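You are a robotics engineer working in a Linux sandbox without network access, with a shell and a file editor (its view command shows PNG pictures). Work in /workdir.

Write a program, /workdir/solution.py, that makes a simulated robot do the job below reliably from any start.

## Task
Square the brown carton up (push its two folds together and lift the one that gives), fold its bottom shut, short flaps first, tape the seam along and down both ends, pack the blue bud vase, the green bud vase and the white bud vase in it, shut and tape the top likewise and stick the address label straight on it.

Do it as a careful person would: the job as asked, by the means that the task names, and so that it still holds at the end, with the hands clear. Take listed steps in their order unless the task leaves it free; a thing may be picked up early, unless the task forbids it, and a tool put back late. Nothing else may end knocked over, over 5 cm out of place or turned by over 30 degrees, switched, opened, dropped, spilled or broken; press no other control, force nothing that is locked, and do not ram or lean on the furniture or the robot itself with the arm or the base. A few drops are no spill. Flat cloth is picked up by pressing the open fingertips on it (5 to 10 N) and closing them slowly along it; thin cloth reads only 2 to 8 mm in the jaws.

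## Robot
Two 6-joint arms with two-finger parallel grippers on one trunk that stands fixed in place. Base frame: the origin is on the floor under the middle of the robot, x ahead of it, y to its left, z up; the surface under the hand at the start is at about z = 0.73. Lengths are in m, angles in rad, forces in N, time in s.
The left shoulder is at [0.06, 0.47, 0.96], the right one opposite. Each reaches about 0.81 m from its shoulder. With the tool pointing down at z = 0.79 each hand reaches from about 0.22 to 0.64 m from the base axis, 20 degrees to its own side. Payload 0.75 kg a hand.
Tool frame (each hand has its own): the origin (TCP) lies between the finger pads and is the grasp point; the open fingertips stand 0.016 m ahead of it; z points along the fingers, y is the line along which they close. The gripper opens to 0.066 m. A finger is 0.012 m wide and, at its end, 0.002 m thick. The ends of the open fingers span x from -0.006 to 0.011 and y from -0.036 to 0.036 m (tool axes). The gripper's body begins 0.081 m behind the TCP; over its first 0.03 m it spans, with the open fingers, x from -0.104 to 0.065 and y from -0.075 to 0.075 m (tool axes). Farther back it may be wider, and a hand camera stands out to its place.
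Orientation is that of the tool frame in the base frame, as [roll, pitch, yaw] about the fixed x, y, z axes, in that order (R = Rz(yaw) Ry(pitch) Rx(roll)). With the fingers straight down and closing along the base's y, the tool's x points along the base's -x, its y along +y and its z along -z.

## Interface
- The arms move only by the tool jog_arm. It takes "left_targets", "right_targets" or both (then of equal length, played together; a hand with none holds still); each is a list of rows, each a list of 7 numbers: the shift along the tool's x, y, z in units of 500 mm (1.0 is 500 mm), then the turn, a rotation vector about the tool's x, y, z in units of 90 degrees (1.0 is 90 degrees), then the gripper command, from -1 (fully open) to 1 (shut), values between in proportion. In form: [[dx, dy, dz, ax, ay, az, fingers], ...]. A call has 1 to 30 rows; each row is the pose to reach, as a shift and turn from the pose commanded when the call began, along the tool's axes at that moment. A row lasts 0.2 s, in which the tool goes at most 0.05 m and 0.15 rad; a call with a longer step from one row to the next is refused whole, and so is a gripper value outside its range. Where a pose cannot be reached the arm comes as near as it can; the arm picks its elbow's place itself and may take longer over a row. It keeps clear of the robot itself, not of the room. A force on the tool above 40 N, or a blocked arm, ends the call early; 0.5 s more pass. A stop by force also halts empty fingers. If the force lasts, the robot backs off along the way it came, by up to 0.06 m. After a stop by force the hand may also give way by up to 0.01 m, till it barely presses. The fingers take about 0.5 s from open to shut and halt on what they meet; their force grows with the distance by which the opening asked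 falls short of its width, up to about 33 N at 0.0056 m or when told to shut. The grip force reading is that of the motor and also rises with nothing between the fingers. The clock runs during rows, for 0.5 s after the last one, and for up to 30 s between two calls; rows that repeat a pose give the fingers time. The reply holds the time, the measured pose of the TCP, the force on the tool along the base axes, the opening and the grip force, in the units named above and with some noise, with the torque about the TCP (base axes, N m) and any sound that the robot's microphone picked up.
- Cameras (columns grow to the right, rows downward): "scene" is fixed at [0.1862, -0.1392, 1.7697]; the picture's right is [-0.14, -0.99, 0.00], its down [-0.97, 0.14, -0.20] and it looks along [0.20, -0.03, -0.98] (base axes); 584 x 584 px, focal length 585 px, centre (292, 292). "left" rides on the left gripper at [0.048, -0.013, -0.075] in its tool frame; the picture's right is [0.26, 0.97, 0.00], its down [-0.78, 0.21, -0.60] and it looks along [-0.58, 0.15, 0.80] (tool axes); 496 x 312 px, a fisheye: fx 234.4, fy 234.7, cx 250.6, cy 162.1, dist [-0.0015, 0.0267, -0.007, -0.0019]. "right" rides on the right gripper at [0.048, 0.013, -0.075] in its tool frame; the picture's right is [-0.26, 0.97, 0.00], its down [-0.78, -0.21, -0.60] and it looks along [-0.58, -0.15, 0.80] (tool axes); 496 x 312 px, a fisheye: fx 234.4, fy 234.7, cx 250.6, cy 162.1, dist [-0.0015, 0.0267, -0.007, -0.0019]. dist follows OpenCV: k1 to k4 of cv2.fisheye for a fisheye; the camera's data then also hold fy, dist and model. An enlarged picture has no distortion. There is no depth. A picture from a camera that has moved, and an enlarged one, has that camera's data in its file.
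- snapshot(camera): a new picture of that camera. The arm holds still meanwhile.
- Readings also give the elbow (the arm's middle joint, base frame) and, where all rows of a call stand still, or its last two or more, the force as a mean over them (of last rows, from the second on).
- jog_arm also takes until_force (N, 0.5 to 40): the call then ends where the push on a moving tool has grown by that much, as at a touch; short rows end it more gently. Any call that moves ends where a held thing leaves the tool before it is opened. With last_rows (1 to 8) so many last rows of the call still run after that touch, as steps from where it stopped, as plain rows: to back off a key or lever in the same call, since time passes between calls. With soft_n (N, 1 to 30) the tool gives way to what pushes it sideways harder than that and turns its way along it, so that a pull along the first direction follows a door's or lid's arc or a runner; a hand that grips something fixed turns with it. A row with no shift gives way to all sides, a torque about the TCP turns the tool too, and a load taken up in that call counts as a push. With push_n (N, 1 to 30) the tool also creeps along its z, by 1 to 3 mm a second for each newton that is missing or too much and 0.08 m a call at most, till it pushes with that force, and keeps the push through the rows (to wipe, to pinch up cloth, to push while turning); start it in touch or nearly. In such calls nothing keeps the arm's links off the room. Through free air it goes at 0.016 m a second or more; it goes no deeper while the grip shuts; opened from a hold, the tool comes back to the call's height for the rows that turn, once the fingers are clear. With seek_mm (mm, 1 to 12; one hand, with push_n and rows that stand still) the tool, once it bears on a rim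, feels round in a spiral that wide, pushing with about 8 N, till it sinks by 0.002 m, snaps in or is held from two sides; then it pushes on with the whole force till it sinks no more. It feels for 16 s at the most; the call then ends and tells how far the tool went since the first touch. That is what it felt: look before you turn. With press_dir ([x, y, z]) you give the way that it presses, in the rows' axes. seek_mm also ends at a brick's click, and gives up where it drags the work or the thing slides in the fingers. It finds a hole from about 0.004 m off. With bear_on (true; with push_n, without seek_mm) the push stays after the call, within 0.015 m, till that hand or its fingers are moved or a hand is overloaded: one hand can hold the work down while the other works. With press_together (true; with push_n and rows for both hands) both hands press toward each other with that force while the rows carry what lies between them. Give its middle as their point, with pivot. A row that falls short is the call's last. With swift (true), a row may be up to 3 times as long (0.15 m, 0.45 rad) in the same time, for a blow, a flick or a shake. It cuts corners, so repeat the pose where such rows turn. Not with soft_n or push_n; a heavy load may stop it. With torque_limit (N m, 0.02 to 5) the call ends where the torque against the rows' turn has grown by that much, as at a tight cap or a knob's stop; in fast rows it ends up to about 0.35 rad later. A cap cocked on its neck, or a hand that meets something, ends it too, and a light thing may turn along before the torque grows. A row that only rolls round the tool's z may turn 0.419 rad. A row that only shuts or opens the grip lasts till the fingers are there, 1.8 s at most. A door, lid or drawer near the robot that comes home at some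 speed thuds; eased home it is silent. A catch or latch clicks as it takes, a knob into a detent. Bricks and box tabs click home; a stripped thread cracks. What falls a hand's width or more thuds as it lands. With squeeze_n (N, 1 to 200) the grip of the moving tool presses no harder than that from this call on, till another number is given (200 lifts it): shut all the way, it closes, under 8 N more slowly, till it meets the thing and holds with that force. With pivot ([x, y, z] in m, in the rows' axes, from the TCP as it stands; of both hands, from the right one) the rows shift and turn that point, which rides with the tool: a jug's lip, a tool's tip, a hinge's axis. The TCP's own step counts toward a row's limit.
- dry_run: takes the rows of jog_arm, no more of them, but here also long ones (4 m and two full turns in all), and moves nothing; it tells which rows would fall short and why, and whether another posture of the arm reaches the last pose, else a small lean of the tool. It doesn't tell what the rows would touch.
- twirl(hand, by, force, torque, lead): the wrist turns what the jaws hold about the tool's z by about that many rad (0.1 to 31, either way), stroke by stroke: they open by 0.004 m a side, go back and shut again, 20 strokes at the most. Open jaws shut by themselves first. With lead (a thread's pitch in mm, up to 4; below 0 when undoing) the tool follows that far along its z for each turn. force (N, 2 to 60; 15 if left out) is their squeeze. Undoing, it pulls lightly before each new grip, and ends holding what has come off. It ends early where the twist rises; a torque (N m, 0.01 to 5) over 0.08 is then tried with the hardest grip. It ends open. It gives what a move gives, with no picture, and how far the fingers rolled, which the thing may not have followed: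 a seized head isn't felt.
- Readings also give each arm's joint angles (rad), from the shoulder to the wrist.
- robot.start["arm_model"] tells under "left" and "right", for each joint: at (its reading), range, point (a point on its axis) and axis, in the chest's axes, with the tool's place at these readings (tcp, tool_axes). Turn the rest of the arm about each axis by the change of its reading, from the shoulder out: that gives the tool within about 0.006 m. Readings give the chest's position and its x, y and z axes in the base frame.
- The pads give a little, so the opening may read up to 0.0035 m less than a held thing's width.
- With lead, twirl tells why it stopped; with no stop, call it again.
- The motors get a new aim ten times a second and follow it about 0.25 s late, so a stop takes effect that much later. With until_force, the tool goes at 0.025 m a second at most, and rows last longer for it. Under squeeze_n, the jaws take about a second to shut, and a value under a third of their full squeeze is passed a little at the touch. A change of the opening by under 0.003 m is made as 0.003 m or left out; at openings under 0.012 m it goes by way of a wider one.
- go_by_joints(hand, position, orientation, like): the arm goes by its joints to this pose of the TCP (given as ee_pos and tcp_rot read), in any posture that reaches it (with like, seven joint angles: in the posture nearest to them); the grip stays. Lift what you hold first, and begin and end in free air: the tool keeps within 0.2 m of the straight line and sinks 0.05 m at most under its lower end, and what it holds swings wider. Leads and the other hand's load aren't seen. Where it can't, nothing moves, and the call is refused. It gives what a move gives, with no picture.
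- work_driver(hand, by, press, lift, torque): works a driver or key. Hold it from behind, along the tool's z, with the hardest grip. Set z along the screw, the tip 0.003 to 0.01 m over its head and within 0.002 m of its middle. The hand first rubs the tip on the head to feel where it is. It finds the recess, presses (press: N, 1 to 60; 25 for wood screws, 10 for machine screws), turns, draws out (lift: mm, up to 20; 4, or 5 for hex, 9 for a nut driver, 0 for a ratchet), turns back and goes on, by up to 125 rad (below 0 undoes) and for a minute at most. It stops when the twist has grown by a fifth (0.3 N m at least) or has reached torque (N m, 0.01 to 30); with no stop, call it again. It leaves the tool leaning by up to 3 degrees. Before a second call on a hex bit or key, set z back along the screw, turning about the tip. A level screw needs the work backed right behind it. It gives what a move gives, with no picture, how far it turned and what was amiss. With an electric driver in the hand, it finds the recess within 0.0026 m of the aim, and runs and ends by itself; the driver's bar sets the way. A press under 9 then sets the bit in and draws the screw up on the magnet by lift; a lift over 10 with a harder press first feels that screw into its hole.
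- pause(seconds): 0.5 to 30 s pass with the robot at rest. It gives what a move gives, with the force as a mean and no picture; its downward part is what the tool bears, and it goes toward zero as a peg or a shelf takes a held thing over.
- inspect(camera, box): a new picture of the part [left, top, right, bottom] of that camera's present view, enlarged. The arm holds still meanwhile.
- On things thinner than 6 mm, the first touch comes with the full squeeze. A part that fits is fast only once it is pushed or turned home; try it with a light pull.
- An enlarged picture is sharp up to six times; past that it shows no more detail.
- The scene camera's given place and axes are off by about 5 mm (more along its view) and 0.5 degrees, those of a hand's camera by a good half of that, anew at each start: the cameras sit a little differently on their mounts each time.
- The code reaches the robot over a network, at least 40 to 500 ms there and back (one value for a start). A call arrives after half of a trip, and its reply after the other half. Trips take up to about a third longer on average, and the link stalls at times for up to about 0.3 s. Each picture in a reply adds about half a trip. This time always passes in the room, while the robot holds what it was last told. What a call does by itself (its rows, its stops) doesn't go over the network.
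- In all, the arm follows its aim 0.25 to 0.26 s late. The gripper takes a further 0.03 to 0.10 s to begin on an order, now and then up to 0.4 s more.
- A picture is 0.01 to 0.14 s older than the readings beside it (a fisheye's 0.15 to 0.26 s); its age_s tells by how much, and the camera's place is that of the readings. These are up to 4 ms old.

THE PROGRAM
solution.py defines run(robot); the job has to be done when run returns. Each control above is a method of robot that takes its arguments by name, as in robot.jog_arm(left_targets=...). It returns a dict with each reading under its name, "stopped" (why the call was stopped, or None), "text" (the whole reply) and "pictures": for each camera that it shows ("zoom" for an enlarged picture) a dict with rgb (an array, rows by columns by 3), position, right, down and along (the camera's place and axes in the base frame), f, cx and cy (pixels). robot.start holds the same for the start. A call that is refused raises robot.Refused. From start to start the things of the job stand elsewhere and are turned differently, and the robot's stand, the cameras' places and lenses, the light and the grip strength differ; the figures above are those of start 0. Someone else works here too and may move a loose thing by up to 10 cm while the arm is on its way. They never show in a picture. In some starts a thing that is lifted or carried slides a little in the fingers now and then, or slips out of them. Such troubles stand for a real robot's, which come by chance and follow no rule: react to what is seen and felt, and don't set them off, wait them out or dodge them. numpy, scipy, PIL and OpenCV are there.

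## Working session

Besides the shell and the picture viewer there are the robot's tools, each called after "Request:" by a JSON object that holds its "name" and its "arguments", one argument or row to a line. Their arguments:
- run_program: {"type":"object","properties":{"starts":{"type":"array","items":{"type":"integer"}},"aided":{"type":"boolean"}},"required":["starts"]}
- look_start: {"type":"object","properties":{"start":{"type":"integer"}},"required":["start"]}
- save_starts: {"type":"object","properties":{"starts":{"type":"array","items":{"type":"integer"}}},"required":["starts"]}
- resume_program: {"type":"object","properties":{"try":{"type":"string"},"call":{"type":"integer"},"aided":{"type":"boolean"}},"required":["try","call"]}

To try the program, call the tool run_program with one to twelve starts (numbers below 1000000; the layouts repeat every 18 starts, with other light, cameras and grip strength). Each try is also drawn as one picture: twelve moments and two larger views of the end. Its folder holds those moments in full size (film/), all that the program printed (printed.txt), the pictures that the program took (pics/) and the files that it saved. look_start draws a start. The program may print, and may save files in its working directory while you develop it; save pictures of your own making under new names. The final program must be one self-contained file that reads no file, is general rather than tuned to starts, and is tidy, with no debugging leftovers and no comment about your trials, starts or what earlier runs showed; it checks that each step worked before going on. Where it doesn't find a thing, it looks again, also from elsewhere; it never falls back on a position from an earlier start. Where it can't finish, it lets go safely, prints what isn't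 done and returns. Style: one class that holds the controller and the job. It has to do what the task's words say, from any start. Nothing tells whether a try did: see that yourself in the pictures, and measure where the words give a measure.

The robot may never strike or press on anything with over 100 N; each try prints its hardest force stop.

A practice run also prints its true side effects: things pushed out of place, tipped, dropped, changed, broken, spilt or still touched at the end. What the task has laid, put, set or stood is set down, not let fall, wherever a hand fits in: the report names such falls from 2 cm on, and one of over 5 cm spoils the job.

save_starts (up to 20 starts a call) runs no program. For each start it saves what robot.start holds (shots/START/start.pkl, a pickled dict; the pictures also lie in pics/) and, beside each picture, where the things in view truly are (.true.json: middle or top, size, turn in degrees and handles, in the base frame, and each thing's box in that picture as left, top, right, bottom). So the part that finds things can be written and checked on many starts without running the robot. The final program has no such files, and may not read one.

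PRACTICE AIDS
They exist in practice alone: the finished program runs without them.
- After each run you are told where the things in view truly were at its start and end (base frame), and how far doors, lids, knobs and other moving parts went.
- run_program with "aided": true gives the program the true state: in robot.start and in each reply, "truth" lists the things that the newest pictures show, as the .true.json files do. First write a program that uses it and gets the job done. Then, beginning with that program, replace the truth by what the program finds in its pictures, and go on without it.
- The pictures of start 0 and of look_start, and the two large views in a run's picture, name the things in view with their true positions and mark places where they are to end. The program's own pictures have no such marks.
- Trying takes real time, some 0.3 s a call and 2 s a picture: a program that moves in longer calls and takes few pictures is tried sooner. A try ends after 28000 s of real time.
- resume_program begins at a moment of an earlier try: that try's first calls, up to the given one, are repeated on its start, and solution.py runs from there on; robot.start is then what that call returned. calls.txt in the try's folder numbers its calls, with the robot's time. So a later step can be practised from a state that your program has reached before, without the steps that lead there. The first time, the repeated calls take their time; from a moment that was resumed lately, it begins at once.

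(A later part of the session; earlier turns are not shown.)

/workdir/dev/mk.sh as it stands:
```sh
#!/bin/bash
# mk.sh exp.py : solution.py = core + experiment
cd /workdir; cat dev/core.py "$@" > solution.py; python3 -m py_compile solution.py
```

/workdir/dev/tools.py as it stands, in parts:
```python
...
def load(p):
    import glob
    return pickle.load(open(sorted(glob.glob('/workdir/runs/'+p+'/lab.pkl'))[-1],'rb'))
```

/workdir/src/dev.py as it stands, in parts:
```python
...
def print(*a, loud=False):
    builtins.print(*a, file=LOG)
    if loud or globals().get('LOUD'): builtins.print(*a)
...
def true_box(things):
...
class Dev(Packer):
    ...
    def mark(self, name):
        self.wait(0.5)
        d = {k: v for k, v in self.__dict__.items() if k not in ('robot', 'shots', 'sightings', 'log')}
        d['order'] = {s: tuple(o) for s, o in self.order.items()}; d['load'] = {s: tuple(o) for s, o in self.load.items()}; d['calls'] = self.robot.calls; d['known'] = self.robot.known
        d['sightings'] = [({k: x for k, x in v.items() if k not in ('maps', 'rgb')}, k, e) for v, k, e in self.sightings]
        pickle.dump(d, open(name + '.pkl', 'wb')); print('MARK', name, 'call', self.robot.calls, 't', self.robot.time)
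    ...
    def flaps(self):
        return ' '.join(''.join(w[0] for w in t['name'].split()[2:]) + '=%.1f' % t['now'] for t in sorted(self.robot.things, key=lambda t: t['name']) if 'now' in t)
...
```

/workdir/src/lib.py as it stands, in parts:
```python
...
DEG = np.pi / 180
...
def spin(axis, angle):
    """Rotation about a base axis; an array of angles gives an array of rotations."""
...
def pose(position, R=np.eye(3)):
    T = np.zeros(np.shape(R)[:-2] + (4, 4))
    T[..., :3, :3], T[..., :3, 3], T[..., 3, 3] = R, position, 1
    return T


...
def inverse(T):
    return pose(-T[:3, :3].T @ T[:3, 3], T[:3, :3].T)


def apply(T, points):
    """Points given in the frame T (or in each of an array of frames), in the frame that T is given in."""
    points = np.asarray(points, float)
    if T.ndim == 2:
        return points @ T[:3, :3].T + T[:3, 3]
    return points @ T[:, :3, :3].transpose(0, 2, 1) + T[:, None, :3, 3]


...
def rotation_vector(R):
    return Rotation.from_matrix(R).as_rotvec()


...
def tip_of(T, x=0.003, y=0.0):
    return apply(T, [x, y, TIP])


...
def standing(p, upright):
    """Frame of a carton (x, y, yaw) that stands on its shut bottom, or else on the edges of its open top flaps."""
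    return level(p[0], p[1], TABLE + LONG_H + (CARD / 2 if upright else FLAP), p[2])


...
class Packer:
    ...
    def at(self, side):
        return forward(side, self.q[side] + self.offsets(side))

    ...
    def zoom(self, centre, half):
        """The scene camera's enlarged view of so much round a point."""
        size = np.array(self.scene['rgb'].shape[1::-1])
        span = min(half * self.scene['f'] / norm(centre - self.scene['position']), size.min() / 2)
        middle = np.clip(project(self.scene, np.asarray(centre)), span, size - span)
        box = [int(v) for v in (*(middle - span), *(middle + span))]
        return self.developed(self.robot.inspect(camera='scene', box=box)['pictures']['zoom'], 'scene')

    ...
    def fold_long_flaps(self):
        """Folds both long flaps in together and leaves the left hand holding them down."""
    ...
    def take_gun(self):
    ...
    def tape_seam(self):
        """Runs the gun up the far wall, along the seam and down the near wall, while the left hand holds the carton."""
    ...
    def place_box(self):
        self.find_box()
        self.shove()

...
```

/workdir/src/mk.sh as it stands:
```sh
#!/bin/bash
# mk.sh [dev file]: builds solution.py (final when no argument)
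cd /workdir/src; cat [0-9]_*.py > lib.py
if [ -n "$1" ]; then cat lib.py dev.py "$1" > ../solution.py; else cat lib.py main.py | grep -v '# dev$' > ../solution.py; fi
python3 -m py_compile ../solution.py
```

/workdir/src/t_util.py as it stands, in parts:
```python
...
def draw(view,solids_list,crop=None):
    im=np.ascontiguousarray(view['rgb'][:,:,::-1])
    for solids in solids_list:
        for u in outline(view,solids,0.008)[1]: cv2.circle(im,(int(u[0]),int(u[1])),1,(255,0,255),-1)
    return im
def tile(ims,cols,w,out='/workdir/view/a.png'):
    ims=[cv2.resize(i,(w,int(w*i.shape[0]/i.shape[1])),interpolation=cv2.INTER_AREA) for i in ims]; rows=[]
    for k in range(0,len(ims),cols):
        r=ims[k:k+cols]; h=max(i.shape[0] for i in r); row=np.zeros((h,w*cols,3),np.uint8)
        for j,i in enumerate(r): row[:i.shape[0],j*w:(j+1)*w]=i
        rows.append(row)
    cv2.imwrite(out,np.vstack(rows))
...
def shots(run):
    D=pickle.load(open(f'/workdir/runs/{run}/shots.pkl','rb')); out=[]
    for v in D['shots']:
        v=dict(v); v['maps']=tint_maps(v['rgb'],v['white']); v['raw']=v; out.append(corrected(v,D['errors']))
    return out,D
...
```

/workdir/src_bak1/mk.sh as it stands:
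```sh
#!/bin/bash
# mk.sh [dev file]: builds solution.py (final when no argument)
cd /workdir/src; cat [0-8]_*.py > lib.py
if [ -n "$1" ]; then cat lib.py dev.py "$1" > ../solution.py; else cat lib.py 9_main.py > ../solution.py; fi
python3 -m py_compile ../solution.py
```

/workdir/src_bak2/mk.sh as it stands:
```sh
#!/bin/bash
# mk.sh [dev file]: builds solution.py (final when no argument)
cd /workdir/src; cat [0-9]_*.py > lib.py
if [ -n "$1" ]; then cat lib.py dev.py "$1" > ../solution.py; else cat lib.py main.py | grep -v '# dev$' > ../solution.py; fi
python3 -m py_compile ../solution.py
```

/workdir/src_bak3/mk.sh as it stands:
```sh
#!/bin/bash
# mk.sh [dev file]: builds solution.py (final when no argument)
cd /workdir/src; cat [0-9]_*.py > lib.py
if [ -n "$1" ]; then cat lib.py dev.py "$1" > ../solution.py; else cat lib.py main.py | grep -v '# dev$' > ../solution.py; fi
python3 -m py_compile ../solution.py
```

Request:
{"name": "run_program", "arguments": {
  "starts": [3012,3013,3014,3015,3016,3017],
  "aided": true
}}

```text
start 3012: the program ran to its end; ended at 643 s after 409 calls; force stops 0; side effects: parcel is still touched; picture: runs/096_start3012/film.png
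truly, at the start (base frame, m): bud vase middle [0.432, 0.086, 0.777], turned -28.0 degrees; brown carton inside top [0.452, -0.187, 0.798], turned -99.0 degrees; bud vase middle [0.343, 0.124, 0.777], turned -28.0 degrees; bud vase middle [0.353, 0.03, 0.777], turned -28.0 degrees; address label middle [0.537, 0.098, 0.805], turned -88.0 degrees; vase board middle [0.369, 0.07, 0.736], turned 152.0 degrees; label feeder middle [0.569, 0.099, 0.767], turned -88.0 degrees; brown carton left bottom flap middle [0.423, -0.147, 0.738], turned to 0.0 degrees (shut 90.0, open 0.0); brown carton front bottom flap middle [0.413, -0.181, 0.732], turned to 0.0 degrees (shut 90.0, open 0.0); brown carton back bottom flap middle [0.393, -0.309, 0.74], turned to 0.0 degrees (shut 90.0, open 0.0); brown carton left wall middle [0.499, -0.159, 0.738], turned to 2.0 degrees (shut 90.0, open 0.0); brown carton back wall middle [0.473, -0.322, 0.74], turned to 178.0 degrees (shut 90.0, open 0.0); brown carton left top flap middle [0.576, -0.172, 0.738], turned to 0.0 degrees (shut 90.0, open 0.0); brown carton front top flap middle [0.574, -0.207, 0.732], turned to 0.0 degrees (shut 90.0, open 0.0); brown carton back top flap middle [0.553, -0.335, 0.74], turned to 0.0 degrees (shut 90.0, open 0.0)
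truly, at the end (base frame, m): bud vase middle [0.432, 0.086, 0.777], turned -28.0 degrees; brown carton inside top [0.235, 0.165, 0.861], turned -36.0 degrees; bud vase middle [0.344, 0.124, 0.777], turned -28.0 degrees; bud vase middle [0.354, 0.029, 0.777], turned -29.0 degrees; address label middle [0.537, 0.098, 0.805], turned -88.0 degrees; brown carton left wall middle [0.202, 0.241, 0.934], turned to 89.8 degrees (shut 90.0, open 0.0); brown carton left bottom flap middle [0.197, 0.189, 0.913], turned to 89.7 degrees (shut 90.0, open 0.0); brown carton left top flap middle [0.241, 0.307, 0.926], turned to 1.4 degrees (shut 90.0, open 0.0); brown carton back bottom flap middle [0.255, 0.148, 0.884], turned to 89.7 degrees (shut 90.0, open 0.0); brown carton back wall middle [0.302, 0.179, 0.901], turned to 90.2 degrees (shut 90.0, open 0.0); brown carton front bottom flap middle [0.209, 0.17, 0.84], turned to 90.0 degrees (shut 90.0, open 0.0); brown carton back top flap middle [0.342, 0.249, 0.893], turned to 1.3 degrees (shut 90.0, open 0.0); brown carton right bottom flap middle [0.271, 0.136, 0.81], turned to 89.7 degrees (shut 90.0, open 0.0); vase board middle [0.369, 0.07, 0.736], turned 152.0 degrees
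truly, parts that move: brown carton left bottom flap turns from 90 (shut) to 0 (open) degrees: 0 at the start, 0 to 137.9 on the way, 89.7 at the end; brown carton front bottom flap turns from 90 (shut) to 0 (open) degrees: 0 at the start, -23.2 to 90.4 on the way, 90 at the end; brown carton back bottom flap turns from 90 (shut) to 0 (open) degrees: 0 at the start, -24.5 to 90.4 on the way, 89.7 at the end; brown carton left wall turns from 90 (shut) to 0 (open) degrees: 2 at the start, 2 to 135 on the way, 89.8 at the end; brown carton back wall turns from 90 (shut) to 0 (open) degrees: 178 at the start, 45 to 178 on the way, 90.2 at the end; brown carton left top flap turns from 90 (shut) to 0 (open) degrees: 0 at the start, 0 to 1.4 on the way, 1.4 at the end; brown carton front top flap turns from 90 (shut) to 0 (open) degrees: 0 at the start, 0 to 1.4 on the way, 1.3 at the end; brown carton back top flap turns from 90 (shut) to 0 (open) degrees: 0 at the start, -0.1 to 2.3 on the way, 1.3 at the end
TROUBLE 5 call 377 <run_path>.Trouble: the tape does not cover the seam and both ends
TROUBLE 5 call 391 <run_path>.Trouble: the standing carton was not found
TROUBLE 5 call 405 <run_path>.Trouble: the standing carton was not found
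end 643.1 calls 409 real 353 step 5

start 3013: the program ran to its end; ended at 691 s after 442 calls; force stops 0; side effects: none; picture: runs/096_start3013/film.png
truly, at the start (base frame, m): brown carton middle [0.394, -0.246, 0.732], turned -107.0 degrees; bud vase middle [0.431, -0.011, 0.777], turned -81.0 degrees; brown carton inside top [0.354, -0.233, 0.798], turned -107.0 degrees; bud vase middle [0.408, 0.083, 0.777], turned -81.0 degrees; bud vase middle [0.339, 0.018, 0.777], turned -81.0 degrees; address label middle [0.542, -0.048, 0.805], turned -86.0 degrees; vase board middle [0.381, 0.03, 0.736], turned 99.0 degrees; brown carton left bottom flap middle [0.331, -0.189, 0.738], turned to 0.0 degrees (shut 90.0, open 0.0); brown carton left wall middle [0.405, -0.212, 0.738], turned to 2.0 degrees (shut 90.0, open 0.0); brown carton front bottom flap middle [0.317, -0.221, 0.732], turned to 0.0 degrees (shut 90.0, open 0.0); brown carton left top flap middle [0.479, -0.236, 0.738], turned to 0.0 degrees (shut 90.0, open 0.0); brown carton front top flap middle [0.472, -0.27, 0.732], turned to 0.0 degrees (shut 90.0, open 0.0); brown carton back wall middle [0.355, -0.37, 0.74], turned to 178.0 degrees (shut 90.0, open 0.0); brown carton back bottom flap middle [0.278, -0.345, 0.74], turned to 0.0 degrees (shut 90.0, open 0.0); brown carton back top flap middle [0.433, -0.394, 0.74], turned to 0.0 degrees (shut 90.0, open 0.0); brown carton right bottom flap middle [0.271, -0.38, 0.734], turned to -0.0 degrees (shut 90.0, open 0.0)
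truly, at the end (base frame, m): brown carton middle [0.36, -0.204, 0.844], turned -27.0 degrees; bud vase middle [0.431, -0.01, 0.777], turned -81.0 degrees; brown carton inside top [0.388, -0.148, 0.892], turned -27.0 degrees; bud vase middle [0.408, 0.083, 0.777], turned -81.0 degrees; bud vase middle [0.339, 0.018, 0.777], turned -81.0 degrees; address label middle [0.542, -0.048, 0.805], turned -86.0 degrees; brown carton left bottom flap middle [0.329, -0.119, 0.894], turned to 90.0 degrees (shut 90.0, open 0.0); brown carton front bottom flap middle [0.373, -0.178, 0.895], turned to 90.3 degrees (shut 90.0, open 0.0); brown carton left wall middle [0.301, -0.1, 0.85], turned to 87.5 degrees (shut 90.0, open 0.0); brown carton back bottom flap middle [0.408, -0.121, 0.9], turned to 90.4 degrees (shut 90.0, open 0.0); brown carton right bottom flap middle [0.452, -0.179, 0.893], turned to 90.7 degrees (shut 90.0, open 0.0); brown carton left top flap middle [0.305, -0.094, 0.773], turned to 1.5 degrees (shut 90.0, open 0.0); brown carton front top flap middle [0.363, -0.197, 0.763], turned to 0.8 degrees (shut 90.0, open 0.0); brown carton back wall middle [0.424, -0.088, 0.856], turned to 92.5 degrees (shut 90.0, open 0.0); brown carton right wall middle [0.483, -0.192, 0.849], turned to 87.5 degrees (shut 90.0, open 0.0); brown carton back top flap middle [0.427, -0.082, 0.775], turned to 1.4 degrees (shut 90.0, open 0.0)
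truly, parts that move: brown carton left bottom flap turns from 90 (shut) to 0 (open) degrees: 0 at the start, 0 to 142.5 on the way, 90 at the end; brown carton left wall turns from 90 (shut) to 0 (open) degrees: 2 at the start, 2 to 135.1 on the way, 87.5 at the end; brown carton front bottom flap turns from 90 (shut) to 0 (open) degrees: 0 at the start, -24.4 to 90.4 on the way, 90.3 at the end; brown carton left top flap turns from 90 (shut) to 0 (open) degrees: 0 at the start, 0 to 2.5 on the way, 1.5 at the end; brown carton front top flap turns from 90 (shut) to 0 (open) degrees: 0 at the start, 0 to 2.4 on the way, 0.8 at the end; brown carton back wall turns from 90 (shut) to 0 (open) degrees: 178 at the start, 45 to 178 on the way, 92.5 at the end; brown carton back bottom flap turns from 90 (shut) to 0 (open) degrees: 0 at the start, -22.7 to 90.4 on the way, 90.4 at the end; brown carton back top flap turns from 90 (shut) to 0 (open) degrees: 0 at the start, -0.9 to 2.1 on the way, 1.4 at the end
TROUBLE 5 call 410 <run_path>.Trouble: the tape does not cover the seam and both ends
TROUBLE 5 call 424 <run_path>.Trouble: the standing carton was not found
TROUBLE 5 call 438 <run_path>.Trouble: the standing carton was not found
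end 691.2 calls 442 real 378 step 5

start 3014: the program ran to its end; ended at 955 s after 503 calls; force stops 1, the hardest at 40 N; side effects: parcel is still touched; picture: runs/096_start3014/film.png
truly, at the start (base frame, m): bud vase middle [0.348, 0.215, 0.777], turned 75.0 degrees; brown carton inside top [0.359, -0.133, 0.798], turned -82.0 degrees; bud vase middle [0.331, 0.12, 0.777], turned 75.0 degrees; bud vase middle [0.42, 0.151, 0.777], turned 75.0 degrees; address label middle [0.538, 0.106, 0.805], turned -89.0 degrees; brown carton left bottom flap middle [0.319, -0.103, 0.738], turned to 0.0 degrees (shut 90.0, open 0.0); brown carton front bottom flap middle [0.321, -0.138, 0.732], turned to 0.0 degrees (shut 90.0, open 0.0); brown carton left wall middle [0.396, -0.092, 0.738], turned to 2.0 degrees (shut 90.0, open 0.0); brown carton left top flap middle [0.473, -0.081, 0.738], turned to 0.0 degrees (shut 90.0, open 0.0); brown carton back bottom flap middle [0.339, -0.267, 0.74], turned to 0.0 degrees (shut 90.0, open 0.0); vase board middle [0.377, 0.157, 0.736], turned -105.0 degrees; brown carton front top flap middle [0.482, -0.115, 0.732], turned to 0.0 degrees (shut 90.0, open 0.0); brown carton back wall middle [0.42, -0.255, 0.74], turned to 178.0 degrees (shut 90.0, open 0.0); brown carton back top flap middle [0.5, -0.243, 0.74], turned to 0.0 degrees (shut 90.0, open 0.0); label feeder middle [0.57, 0.106, 0.767], turned -89.0 degrees
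truly, at the end (base frame, m): bud vase middle [0.35, 0.215, 0.777], turned 74.0 degrees; brown carton inside top [0.244, 0.227, 0.864], turned -21.0 degrees; bud vase middle [0.331, 0.12, 0.777], turned 75.0 degrees; bud vase middle [0.42, 0.151, 0.777], turned 75.0 degrees; address label middle [0.538, 0.106, 0.805], turned -89.0 degrees; brown carton left wall middle [0.179, 0.296, 0.918], turned to 89.2 degrees (shut 90.0, open 0.0); brown carton left bottom flap middle [0.193, 0.244, 0.905], turned to 89.7 degrees (shut 90.0, open 0.0); brown carton back bottom flap middle [0.265, 0.22, 0.89], turned to 89.5 degrees (shut 90.0, open 0.0); brown carton back wall middle [0.297, 0.266, 0.908], turned to 90.8 degrees (shut 90.0, open 0.0); brown carton front bottom flap middle [0.222, 0.221, 0.839], turned to 90.1 degrees (shut 90.0, open 0.0); brown carton back top flap middle [0.315, 0.344, 0.894], turned to 1.2 degrees (shut 90.0, open 0.0); brown carton right bottom flap middle [0.296, 0.207, 0.822], turned to 92.9 degrees (shut 90.0, open 0.0); vase board middle [0.377, 0.157, 0.736], turned -105.0 degrees; red tape gun middle [0.425, -0.506, 0.759], turned 9.0 degrees
truly, parts that move: brown carton left bottom flap turns from 90 (shut) to 0 (open) degrees: 0 at the start, 0 to 139.5 on the way, 89.7 at the end; brown carton front bottom flap turns from 90 (shut) to 0 (open) degrees: 0 at the start, -23.1 to 90.6 on the way, 90.1 at the end; brown carton left wall turns from 90 (shut) to 0 (open) degrees: 2 at the start, 2 to 135 on the way, 89.2 at the end; brown carton left top flap turns from 90 (shut) to 0 (open) degrees: 0 at the start, 0 to 1 on the way, 0.9 at the end; brown carton back bottom flap turns from 90 (shut) to 0 (open) degrees: 0 at the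 start, -23.3 to 90.6 on the way, 89.5 at the end; brown carton front top flap turns from 90 (shut) to 0 (open) degrees: 0 at the start, 0 to 1.9 on the way, 1.4 at the end; brown carton back wall turns from 90 (shut) to 0 (open) degrees: 178 at the start, 45 to 178 on the way, 90.8 at the end; brown carton back top flap turns from 90 (shut) to 0 (open) degrees: 0 at the start, -0.5 to 2.2 on the way, 1.2 at the end
TROUBLE 1 call 126 <run_path>.Trouble: the fold did not give
TROUBLE 5 call 471 <run_path>.Trouble: the tape does not cover the seam and both ends
TROUBLE 5 call 485 <run_path>.Trouble: the standing carton was not found
TROUBLE 5 call 499 <run_path>.Trouble: the standing carton was not found
end 954.6 calls 503 real 480 step 5

start 3015: the program ran to its end; ended at 782 s after 413 calls; force stops 0; side effects: parcel is still touched; parcel back is still touched; parcel front top is still touched; picture: runs/096_start3015/film.png
truly, at the start (base frame, m): brown carton middle [0.46, -0.075, 0.732], turned -105.0 degrees; bud vase middle [0.406, 0.235, 0.777], turned 1.0 degrees; brown carton inside top [0.419, -0.064, 0.798], turned -105.0 degrees; bud vase middle [0.311, 0.224, 0.777], turned 1.0 degrees; bud vase middle [0.366, 0.148, 0.777], turned 1.0 degrees; address label middle [0.553, 0.205, 0.805], turned -90.0 degrees; brown carton back bottom flap middle [0.349, -0.18, 0.74], turned to 0.0 degrees (shut 90.0, open 0.0); brown carton front bottom flap middle [0.381, -0.054, 0.732], turned to 0.0 degrees (shut 90.0, open 0.0); brown carton left bottom flap middle [0.394, -0.021, 0.738], turned to 0.0 degrees (shut 90.0, open 0.0); brown carton back wall middle [0.428, -0.201, 0.74], turned to 178.0 degrees (shut 90.0,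 open 0.0); brown carton left wall middle [0.469, -0.041, 0.738], turned to 2.0 degrees (shut 90.0, open 0.0); brown carton back top flap middle [0.506, -0.221, 0.74], turned to 0.0 degrees (shut 90.0, open 0.0); brown carton front top flap middle [0.539, -0.095, 0.732], turned to 0.0 degrees (shut 90.0, open 0.0); brown carton left top flap middle [0.544, -0.06, 0.738], turned to 0.0 degrees (shut 90.0, open 0.0); vase board middle [0.359, 0.191, 0.736], turned -179.0 degrees; red tape gun middle [0.452, -0.384, 0.759], turned -3.0 degrees
truly, at the end (base frame, m): bud vase middle [0.406, 0.235, 0.777], turned 1.0 degrees; brown carton inside top [0.217, 0.24, 0.887], turned -42.0 degrees; bud vase middle [0.316, 0.22, 0.778], turned 1.0 degrees; bud vase middle [0.366, 0.148, 0.777], turned 1.0 degrees; address label middle [0.553, 0.205, 0.805], turned -90.0 degrees; brown carton back bottom flap middle [0.235, 0.234, 0.915], turned to 89.5 degrees (shut 90.0, open 0.0); brown carton left wall middle [0.172, 0.334, 0.921], turned to 88.9 degrees (shut 90.0, open 0.0); brown carton back wall middle [0.278, 0.273, 0.924], turned to 91.1 degrees (shut 90.0, open 0.0); brown carton front bottom flap middle [0.193, 0.235, 0.862], turned to 90.0 degrees (shut 90.0, open 0.0); brown carton left top flap middle [0.208, 0.396, 0.893], turned to 0.7 degrees (shut 90.0, open 0.0); brown carton right bottom flap middle [0.261, 0.197, 0.854], turned to 89.7 degrees (shut 90.0, open 0.0); brown carton back top flap middle [0.316, 0.339, 0.895], turned to 1.2 degrees (shut 90.0, open 0.0); brown carton right wall middle [0.303, 0.213, 0.822], turned to 88.9 degrees (shut 90.0, open 0.0); brown carton right top flap middle [0.339, 0.276, 0.795], turned to 1.3 degrees (shut 90.0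, open 0.0); vase board middle [0.36, 0.19, 0.736], turned -179.0 degrees; red tape gun middle [0.449, -0.382, 0.759], turned -4.0 degrees
truly, parts that move: brown carton back bottom flap turns from 90 (shut) to 0 (open) degrees: 0 at the start, -22.7 to 90.4 on the way, 89.5 at the end; brown carton front bottom flap turns from 90 (shut) to 0 (open) degrees: 0 at the start, -24.7 to 90.4 on the way, 90 at the end; brown carton left bottom flap turns from 90 (shut) to 0 (open) degrees: 0 at the start, 0 to 139.9 on the way, 89.6 at the end; brown carton back wall turns from 90 (shut) to 0 (open) degrees: 178 at the start, 45 to 178 on the way, 91.1 at the end; brown carton left wall turns from 90 (shut) to 0 (open) degrees: 2 at the start, 2 to 135 on the way, 88.9 at the end; brown carton back top flap turns from 90 (shut) to 0 (open) degrees: 0 at the start, -0.9 to 1.6 on the way, 1.2 at the end; brown carton front top flap turns from 90 (shut) to 0 (open) degrees: 0 at the start, 0 to 2.6 on the way, 1.3 at the end; brown carton left top flap turns from 90 (shut) to 0 (open) degrees: 0 at the start, 0 to 0.7 on the way, 0.7 at the end
TROUBLE 5 call 381 <run_path>.Trouble: the tape does not cover the seam and both ends
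TROUBLE 5 call 395 <run_path>.Trouble: the standing carton was not found
TROUBLE 5 call 409 <run_path>.Trouble: the standing carton was not found
end 781.5 calls 413 real 403 step 5

start 3016: the program ran to its end; ended at 789 s after 450 calls; force stops 1, the hardest at 40 N; side effects: parcel is still touched; picture: runs/096_start3016/film.png
truly, at the start (base frame, m): brown carton middle [0.365, -0.179, 0.732], turned -77.0 degrees; bud vase middle [0.392, 0.193, 0.777], turned -6.0 degrees; brown carton inside top [0.324, -0.188, 0.798], turned -77.0 degrees; bud vase middle [0.295, 0.196, 0.777], turned -6.0 degrees; bud vase middle [0.34, 0.112, 0.777], turned -6.0 degrees; address label middle [0.503, 0.055, 0.805], turned -90.0 degrees; vase board middle [0.339, 0.156, 0.736], turned 174.0 degrees; brown carton left bottom flap middle [0.282, -0.162, 0.738], turned to 0.0 degrees (shut 90.0, open 0.0); brown carton front bottom flap middle [0.286, -0.197, 0.732], turned to 0.0 degrees (shut 90.0, open 0.0); brown carton left wall middle [0.358, -0.145, 0.738], turned to 2.0 degrees (shut 90.0, open 0.0); label feeder middle [0.535, 0.055, 0.767], turned -90.0 degrees; brown carton left top flap middle [0.433, -0.128, 0.738], turned to 0.0 degrees (shut 90.0, open 0.0); brown carton back bottom flap middle [0.314, -0.324, 0.74], turned to 0.0 degrees (shut 90.0, open 0.0); brown carton front top flap middle [0.445, -0.161, 0.732], turned to 0.0 degrees (shut 90.0, open 0.0); brown carton back wall middle [0.394, -0.306, 0.74], turned to 178.0 degrees (shut 90.0, open 0.0); brown carton back top flap middle [0.473, -0.288, 0.74], turned to 0.0 degrees (shut 90.0, open 0.0)
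truly, at the end (base frame, m): bud vase middle [0.396, 0.229, 0.777], turned -6.0 degrees; brown carton inside top [0.221, 0.101, 0.89], turned -26.0 degrees; bud vase middle [0.35, 0.145, 0.777], turned -11.0 degrees; address label middle [0.503, 0.055, 0.805], turned -90.0 degrees; brown carton left top flap middle [0.181, 0.252, 0.904], turned to 0.0 degrees (shut 90.0, open 0.0); brown carton left wall middle [0.15, 0.181, 0.913], turned to 89.2 degrees (shut 90.0, open 0.0); brown carton back top flap middle [0.292, 0.212, 0.938], turned to 1.3 degrees (shut 90.0, open 0.0); brown carton left bottom flap middle [0.161, 0.127, 0.909], turned to 89.8 degrees (shut 90.0, open 0.0); brown carton back wall middle [0.259, 0.138, 0.948], turned to 90.8 degrees (shut 90.0, open 0.0); brown carton back bottom flap middle [0.23, 0.094, 0.922], turned to 89.8 degrees (shut 90.0, open 0.0); brown carton front bottom flap middle [0.209, 0.096, 0.859], turned to 90.2 degrees (shut 90.0, open 0.0); brown carton right bottom flap middle [0.282, 0.072, 0.871], turned to 94.0 degrees (shut 90.0, open 0.0); brown carton right top flap middle [0.357, 0.167, 0.848], turned to 1.4 degrees (shut 90.0, open 0.0); brown carton right wall middle [0.327, 0.096, 0.857], turned to 89.2 degrees (shut 90.0, open 0.0); vase board middle [0.344, 0.192, 0.736], turned 174.0 degrees; red tape gun middle [0.407, -0.507, 0.759], turned 13.0 degrees
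truly, parts that move: brown carton left bottom flap turns from 90 (shut) to 0 (open) degrees: 0 at the start, 0 to 138.8 on the way, 89.8 at the end; brown carton front bottom flap turns from 90 (shut) to 0 (open) degrees: 0 at the start, -20.5 to 90.6 on the way, 90.2 at the end; brown carton left wall turns from 90 (shut) to 0 (open) degrees: 2 at the start, 2 to 135 on the way, 89.2 at the end; brown carton left top flap turns from 90 (shut) to 0 (open) degrees: 0 at the start, 0 to 0 on the way, 0 at the end; brown carton back bottom flap turns from 90 (shut) to 0 (open) degrees: 0 at the start, -31.2 to 90.7 on the way, 89.8 at the end; brown carton front top flap turns from 90 (shut) to 0 (open) degrees: 0 at the start, 0 to 1.5 on the way, 1.5 at the end; brown carton back wall turns from 90 (shut) to 0 (open) degrees: 178 at the start, 45 to 178 on the way, 90.8 at the end; brown carton back top flap turns from 90 (shut) to 0 (open) degrees: 0 at the start, 0 to 1.6 on the way, 1.3 at the end
TROUBLE 5 call 418 <run_path>.Trouble: the tape does not cover the seam and both ends
TROUBLE 5 call 432 <run_path>.Trouble: the standing carton was not found
TROUBLE 5 call 446 <run_path>.Trouble: the standing carton was not found
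end 788.5 calls 450 real 403 step 5

start 3017: the program ran to its end; ended at 1188 s after 633 calls; force stops 0; side effects: none; picture: runs/096_start3017/film.png
truly, at the start (base frame, m): brown carton middle [0.388, -0.334, 0.732], turned -63.0 degrees; bud vase middle [0.373, 0.011, 0.777], turned -93.0 degrees; brown carton inside top [0.351, -0.353, 0.798], turned -63.0 degrees; bud vase middle [0.371, 0.107, 0.777], turned -93.0 degrees; bud vase middle [0.29, 0.058, 0.777], turned -93.0 degrees; address label middle [0.477, -0.059, 0.805], turned -80.0 degrees; vase board middle [0.333, 0.061, 0.736], turned 87.0 degrees; brown carton left bottom flap middle [0.303, -0.338, 0.738], turned to 0.0 degrees (shut 90.0, open 0.0); brown carton front bottom flap middle [0.316, -0.371, 0.732], turned to 0.0 degrees (shut 90.0, open 0.0); brown carton left wall middle [0.372, -0.302, 0.738], turned to 2.0 degrees (shut 90.0, open 0.0); label feeder middle [0.508, -0.054, 0.767], turned -80.0 degrees; brown carton back bottom flap middle [0.376, -0.486, 0.74], turned to 0.0 degrees (shut 90.0, open 0.0); brown carton left top flap middle [0.441, -0.267, 0.738], turned to 0.0 degrees (shut 90.0, open 0.0); brown carton back wall middle [0.448, -0.449, 0.74], turned to 178.0 degrees (shut 90.0, open 0.0); brown carton front top flap middle [0.46, -0.296, 0.732], turned to 0.0 degrees (shut 90.0, open 0.0); brown carton back top flap middle [0.52, -0.412, 0.74], turned to 0.0 degrees (shut 90.0, open 0.0)
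truly, at the end (base frame, m): brown carton middle [0.344, -0.255, 0.844], turned -34.0 degrees; bud vase middle [0.376, 0.046, 0.777], turned -93.0 degrees; brown carton inside top [0.381, -0.2, 0.886], turned -34.0 degrees; bud vase middle [0.373, 0.143, 0.777], turned -93.0 degrees; bud vase middle [0.293, 0.094, 0.777], turned -93.0 degrees; address label middle [0.477, -0.059, 0.805], turned -80.0 degrees; brown carton left bottom flap middle [0.324, -0.162, 0.888], turned to 90.0 degrees (shut 90.0, open 0.0); brown carton front bottom flap middle [0.362, -0.228, 0.892], turned to 90.3 degrees (shut 90.0, open 0.0); brown carton left wall middle [0.297, -0.143, 0.844], turned to 89.3 degrees (shut 90.0, open 0.0); brown carton back bottom flap middle [0.401, -0.172, 0.892], turned to 90.3 degrees (shut 90.0, open 0.0); brown carton left top flap middle [0.3, -0.145, 0.767], turned to 5.5 degrees (shut 90.0, open 0.0); brown carton right bottom flap middle [0.439, -0.238, 0.888], turned to 90.0 degrees (shut 90.0, open 0.0); brown carton front top flap middle [0.344, -0.255, 0.763], turned to 0.4 degrees (shut 90.0, open 0.0); brown carton back wall middle [0.419, -0.145, 0.844], turned to 90.7 degrees (shut 90.0, open 0.0); brown carton right wall middle [0.466, -0.257, 0.844], turned to 89.3 degrees (shut 90.0, open 0.0); vase board middle [0.336, 0.097, 0.736], turned 87.0 degrees
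truly, parts that move: brown carton left bottom flap turns from 90 (shut) to 0 (open) degrees: 0 at the start, 0 to 138.5 on the way, 90 at the end; brown carton front bottom flap turns from 90 (shut) to 0 (open) degrees: 0 at the start, -24.4 to 90.4 on the way, 90.3 at the end; brown carton left wall turns from 90 (shut) to 0 (open) degrees: 2 at the start, 2 to 135 on the way, 89.3 at the end; brown carton back bottom flap turns from 90 (shut) to 0 (open) degrees: 0 at the start, -31.3 to 90.4 on the way, 90.3 at the end; brown carton left top flap turns from 90 (shut) to 0 (open) degrees: 0 at the start, 0 to 16.9 on the way, 5.5 at the end; brown carton back wall turns from 90 (shut) to 0 (open) degrees: 178 at the start, 45 to 178 on the way, 90.7 at the end; brown carton front top flap turns from 90 (shut) to 0 (open) degrees: 0 at the start, 0 to 2 on the way, 0.4 at the end; brown carton back top flap turns from 90 (shut) to 0 (open) degrees: 0 at the start, -10.9 to 3 on the way, 1.2 at the end
TROUBLE 5 call 398 <run_path>.Trouble: the tape does not cover the seam and both ends
TROUBLE 5 call 543 <run_path>.Trouble: the tape does not cover the seam and both ends
TROUBLE 5 call 620 <run_path>.Trouble: the tape did not stick to the wall
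end 1187.0 calls 633 real 621 step 5
```

```bash
cd /workdir; grep -A60 "STEP 5" runs/096_start3012/log.txt | sed -e 's/  */ /g' -e "s/heard: //g" | cut -c1-170 | sed -n 2,52p; cd src; cat > t31.py <<'E'
from t_util import *
import sys
V,D=shots(sys.argv[1]); a,b=int(sys.argv[2]),int(sys.argv[3])
W=[v for v in V if a<=v['call']<=b]; print([(v['call'],v['camera'][0]) for v in W])
tile([draw(v,[]) for v in W],int(sys.argv[4]) if len(sys.argv)>4 else 4,int(sys.argv[5]) if len(sys.argv)>5 else 400)
E
python3 t31.py 096_start3012 335 380
```

```text
 box [ 0.392 -0.155] [138.83 89.49 87.561 -12.52 88.732 -8.098] 0.8260869565217391
 still [ 0.393 -0.308] [-0.211 0.535 0.096 0.411 0.673 0.05 ] 0.8903225806451613
 box [ 0.397 -0.173] [143.255 87.468 87.278 -12.162 87.797 -8.522] 0.8012170385395537
 still [ 0.55 -0.411] [0.083 0.224 0.049 0.078 1.525 0.352] 0.9146341463414634
 long l [ 0.389 -0.146 0.897] e[-2 1 0] F[ 4 -5 12] r [ 0.372 -0.174 0.9 ] e[0 0 3] F[-6 -4 17]
 two l [ 0.363 -0.151 0.898] e[-4 3 1] F[ 8 -12 5] r [ 0.372 -0.173 0.899] e[1 1 2] F[-3 -2 15]
 held l [ 0.361 -0.149 0.897] e[-6 5 1] F[ 5 -6 12] r [ 0.343 -0.214 0.968] e[1 1 1] F[11 5 -1]
 gun q [-0.037 -0.113 2.609 -1.647 0.184 -1.263] [-0.037 0.449 2.619 -2.818 0.611 -0.037] 0.1038065200584218
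 gun near [ 2.091 -0.088 0.369] 1.0 58
 handle 0.0223
 slip [ 2.345 -1.041 -0.014] [-0.111 -4.715 -0.001] 0.9512195121951219
 slip [ 0.47 -0.349 0.777] [-0.083 0.735 0.149] 0.9512195121951219
 gun [ -0.13 -0.03 108. ] [-0.13 -0.002 -0.023] []
 gun [ -0.116 -0.029 108. 6. 3. ] [-0.113 0.002 -0.035] ['rip']
 gun [ -0.116 -0.008 108. 6. 3. ] [-0.113 0.002 -0.011] ['rip']
 gun [ -0.124 -0.008 108. ] [-0.124 -0.001 -0.007] []
 gun [-0.09 0.017 85. ] [-0.089 -0.003 0.018] []
 slip [ 0.261 0.591 -0.734] [ 0.074 0.392 -0.151] 1.0
 gun [-0.09 0.013 85. 0. 6. ] [-0.088 0. 0.013] ['rip']
 gun [-0.09 0.014 85. 2. 3. ] [-0.085 0. 0.013] []
 gun [-0.05 0.014 85. 0. 6. ] [-0.044 0.001 0.013] ['rip']
 gun [-0.05 0.014 85. 2. 3. ] [-0.043 0. 0.014] []
 gun [-0.01 0.014 85. 0. 6. ] [-0.005 0.001 0.014] ['rip']
 gun [-0.01 0.014 85. 2. 3. ] [-0.002 0.001 0.013] []
 slip [-0.122 0.086 -0.146] [-0.051 0.031 0.031] 1.0
 aside l [ 0.411 -0.12 0.895] e[0 2 1] F[ 10 -12 19] r [ 0.427 -0.17 1.082] e[-5 3 0] F[ 2 1 -8]
 gun [ 0.022 0.014 82. 0. 6. ] [0.027 0. 0.014] ['rip, rip']
 gun [ 0.022 0.014 82. 2. 3. ] [0.027 0.001 0.013] []
 gun [ 0.054 0.014 70. 0. 6. ] [0.057 0. 0.012] ['rip']
 gun [ 0.054 0.013 70. 2. 3. ] [ 0.057 -0.001 0.013] []
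 gun [ 0.083 0.013 59. 0. 6. ] [ 0.085 -0.001 0.013] ['rip, rip']
 gun [ 0.083 0.013 59. 2. 3. ] [ 0.087 -0. 0.012] []
 slip [ 0.732 -0.42 0.7 ] [-0.028 -0.113 -0.004] 0.975609756097561
 gun [ 0.123 0.015 40. ] [ 0.126 -0.001 0.015] []
 in l [ 0.397 -0.141 0.894] e[1 1 1] F[ 17 -20 20] r [ 0.218 -0.013 1.047] e[-3 3 2] F[ 2 -9 -4]
 gun [ 0.116 -0.011 32. -7. 3. ] [ 0.111 0.005 -0.016] ['rip']
 gun [ 0.123 -0.023 30. ] [ 0.125 -0. -0.022] []
 gun [ 0.116 -0.023 30. -8. 3. ] [ 0.108 0.007 -0.026] []
 gun [ 0.123 -0.032 30. ] [ 0.125 0. -0.03 ] []
 gun [ 0.116 -0.032 30. -8. 3. ] [ 0.108 0.006 -0.034] ['rip']
 >> 345 ['snap']
 gun [ 0.19 0.036 45. ] [ 0.193 -0.003 0.039] ['snap']
 ended l [ 0.397 -0.139 0.895] e[1 3 1] F[ 11 -11 22] r [0.174 0.02 1.077] e[-3 2 2] F[ 2 0 -12]
 slip [ 2.608 -0.094 0.727] [-0.154 -3.856 0.391] 0.7692307692307693
 laid l [ 0.474 -0.043 0.982] e[ 2 -2 8] F[ 6 -5 -4] r [ 0.396 -0.524 0.739] e[ 5 -2 3] F[-3 0 14]
 tape [np.False_, False, False]
Trouble with shutting and taping the bottom: the tape does not cover the seam and both ends.
TROUBLE 5 call 377 <run_path>.Trouble: the tape does not cover the seam and both ends
Traceback (most recent call last):
 File "solution.py", line 2035, in attempt
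 step()
[(336, 'r'), (349, 'r'), (359, 's'), (363, 'l'), (366, 'l'), (371, 'r'), (375, 'r'), (378, 's')]
```

View /workdir/view/a.png

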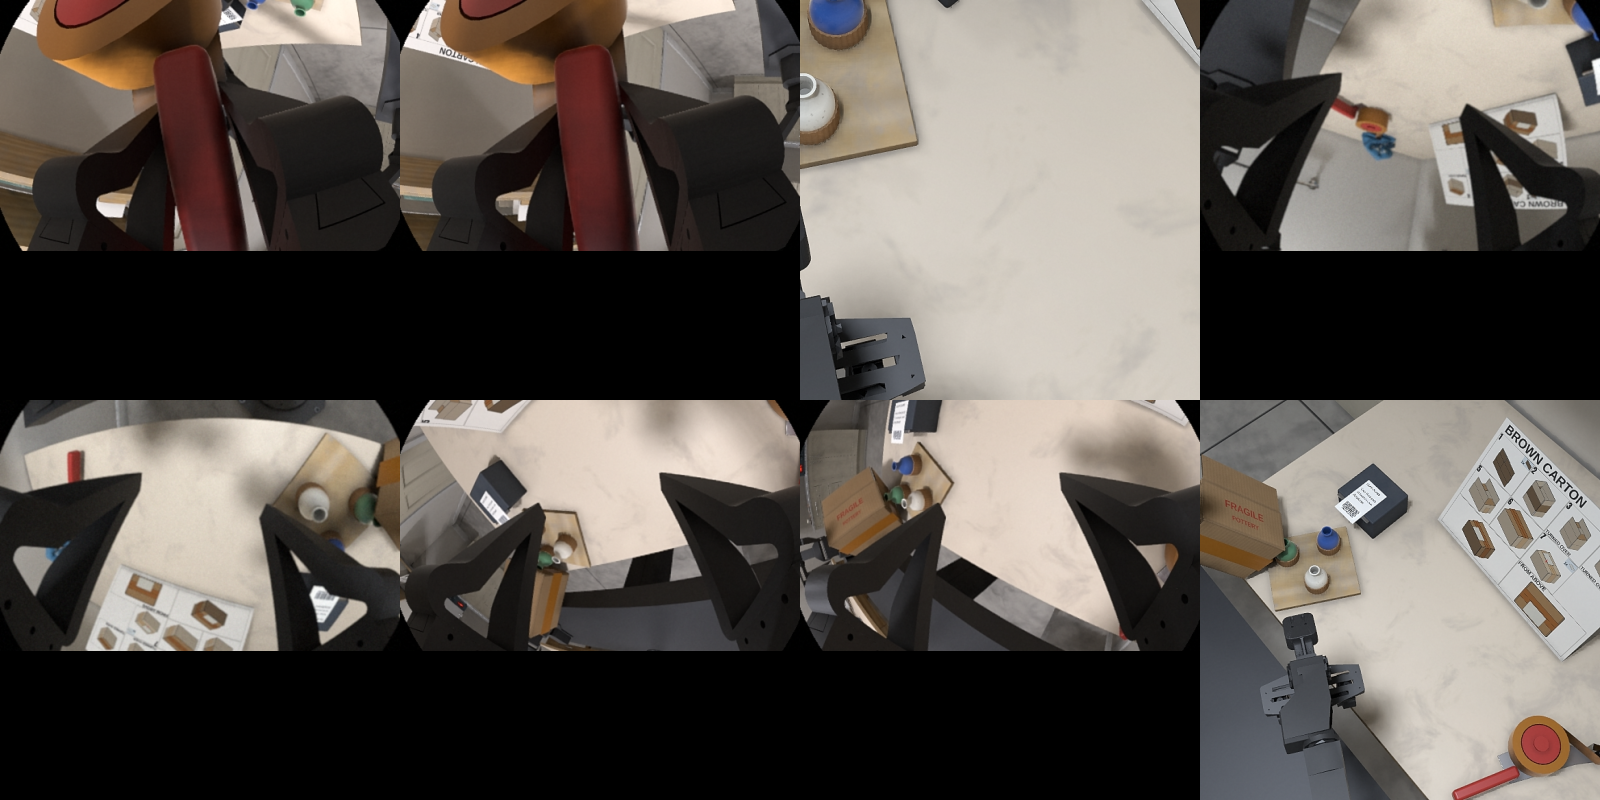

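```bash
cd /workdir; ls runs/096_start3012/film runs/096_start3013/film | head -40; for r in 3013 3017; do grep -A60 "STEP 5" runs/096_start$r/log.txt | sed -e 's/  */ /g' -e "s/heard: //g" | cut -c1-170 | grep -A16 " aside" | grep -v "^ gun \[ 0.0[2-8]"; grep "tape \[" runs/096_start$r/log.txt;  done; cd src;  python3 t31.py 096_start3013 385 412 4 400
```

```text
runs/096_start3012/film:
00_0s.png
01_22s.png
02_58s.png
03_76s.png
04_105s.png
05_131s.png
06_197s.png
07_245s.png
08_308s.png
09_401s.png
10_557s.png
11_643s.png

runs/096_start3013/film:
00_0s.png
01_23s.png
02_58s.png
03_76s.png
04_104s.png
05_146s.png
06_205s.png
07_284s.png
08_355s.png
09_468s.png
10_642s.png
11_691s.png
 aside l [ 0.405 -0.161 0.895] e[1 1 2] F[-3 1 19] r [ 0.422 -0.212 1.082] e[-3 2 -1] F[ 8 3 -3]
 slip [ 0.174 -0.202 0.297] [-0.023 -0.429 -0.029] 0.9285714285714286
 gun [ 0.123 0.017 40. ] [0.121 0.001 0.017] ['rip']
 in l [ 0.388 -0.182 0.895] e[0 2 2] F[ 9 -11 22] r [ 0.208 -0.065 1.046] e[0 0 0] F[ 2 -9 -5]
 gun [ 0.116 -0.011 32. -7. 3. ] [ 0.111 0.001 -0.011] []
 gun [ 0.116 -0.011 32. -10. 3. ] [ 0.108 0.002 -0.013] []
 gun [ 0.116 -0.011 32. -13. 3. ] [ 0.102 0.007 -0.012] []
 gun [ 0.123 -0.023 30. ] [ 0.12 0.002 -0.022] []
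 gun [ 0.116 -0.023 30. -14. 3. ] [ 0.101 0.007 -0.026] []
 gun [ 0.123 -0.032 30. ] [ 0.12 -0.001 -0.03 ] []
 gun [ 0.116 -0.032 30. -14. 3. ] [ 0.101 0.006 -0.034] []
   tape [np.False_, False, True]
 aside l [ 0.399 -0.161 0.895] e[3 2 1] F[ 15 -17 19] r [ 0.417 -0.213 1.087] e[-2 0 0] F[ 5 2 -4]
 slip [0.36 0.193 0.462] [ 0.125 -0.571 -0.198] 1.0
 gun [ 0.123 0.015 40. ] [ 0.122 -0.001 0.015] []
 in l [ 0.384 -0.183 0.896] e[2 2 2] F[ 19 -23 22] r [ 0.198 -0.064 1.049] e[1 1 0] F[ 2 -8 -5]
 gun [ 0.116 -0.011 32. -7. 3. ] [ 0.108 0.003 -0.01 ] []
 gun [ 0.116 -0.011 32. -10. 3. ] [ 0.104 0.006 -0.011] []
 gun [ 0.116 -0.011 32. -13. 3. ] [ 0.099 0.008 -0.009] []
 gun [ 0.123 -0.023 30. ] [ 0.12 -0.001 -0.02 ] []
 >> 361 ['snap, rip']
 gun [ 0.116 -0.023 30. -14. 3. ] [ 0.099 0.01 -0.022] ['snap, rip']
 gun [ 0.123 -0.032 30. ] [ 0.119 0.002 -0.031] []
   tape [np.False_, False, False]
   tape [np.False_, False, False]
[(392, 's'), (396, 'l'), (399, 'l'), (405, 'r'), (409, 'r'), (411, 's')]
```

View /workdir/view/a.png

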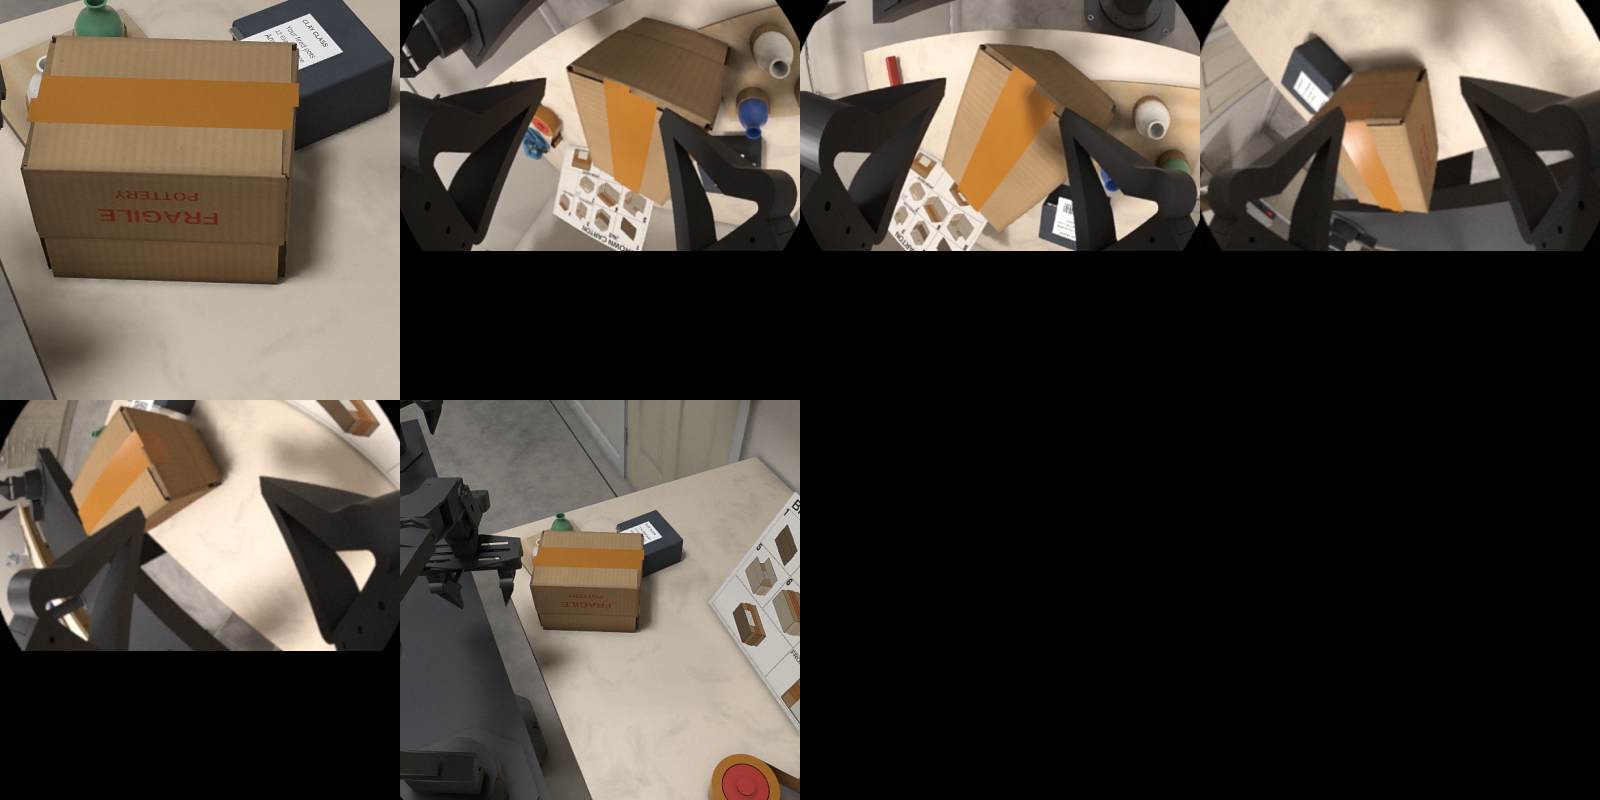

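```bash
cd /workdir; grep "MARK m5" runs/096_start301[23]/log.txt; cd src; cat > x/tape2.py <<'E'


STATE='096_start3013/m5'
def rel(J,tag):
    F=standing(J.box,J.upright); J.tag=tag; J.zoom(F[:3,3]+0.05*Z,0.14); B=true_box(J.robot.things)
    if B is None: return print('    unseen')
    if B[2,2]<0: B=B@pose(0*Z,spin(0,np.pi))
    if B[:3,0]@F[:3,0]<0: B=B@pose(0*Z,spin(2,np.pi))
    D=inverse(F)@B
    print('     BOX',tag,(D[:3,3]*1000).round(),(rotation_vector(D[:3,:3])/DEG).round(1),'L',(apply(inverse(F),tip_of(J.at('left')))*1000).round(),J.flaps()[:0])
def experiment(J):
    rep,run_gun=J.rep,J.run_gun
    J.rep=lambda tag='':(rep(tag),rel(J,tag))
    def rg(step,*spots):
        r=run_gun(step,*spots)
        if spots[-1][0]>0.08 or spots[-1][0]==-0.01: rel(J,'gun')
        return r
    J.run_gun=rg
    glide=J.glide
    def gl(*a,**k):
        glide(*a,**k)
        if 'left' in k and J.load['right'].name: rel(J,'left')
    J.glide=gl
    J.place_box(); J.fold_long_flaps(); J.take_gun(); J.mark('gun'); J.tape_seam()
E
./mk.sh x/tape2.py
```

```text
runs/096_start3012/log.txt:MARK m5 call 241 t 402.4
runs/096_start3013/log.txt:MARK m5 call 269 t 439.9
```

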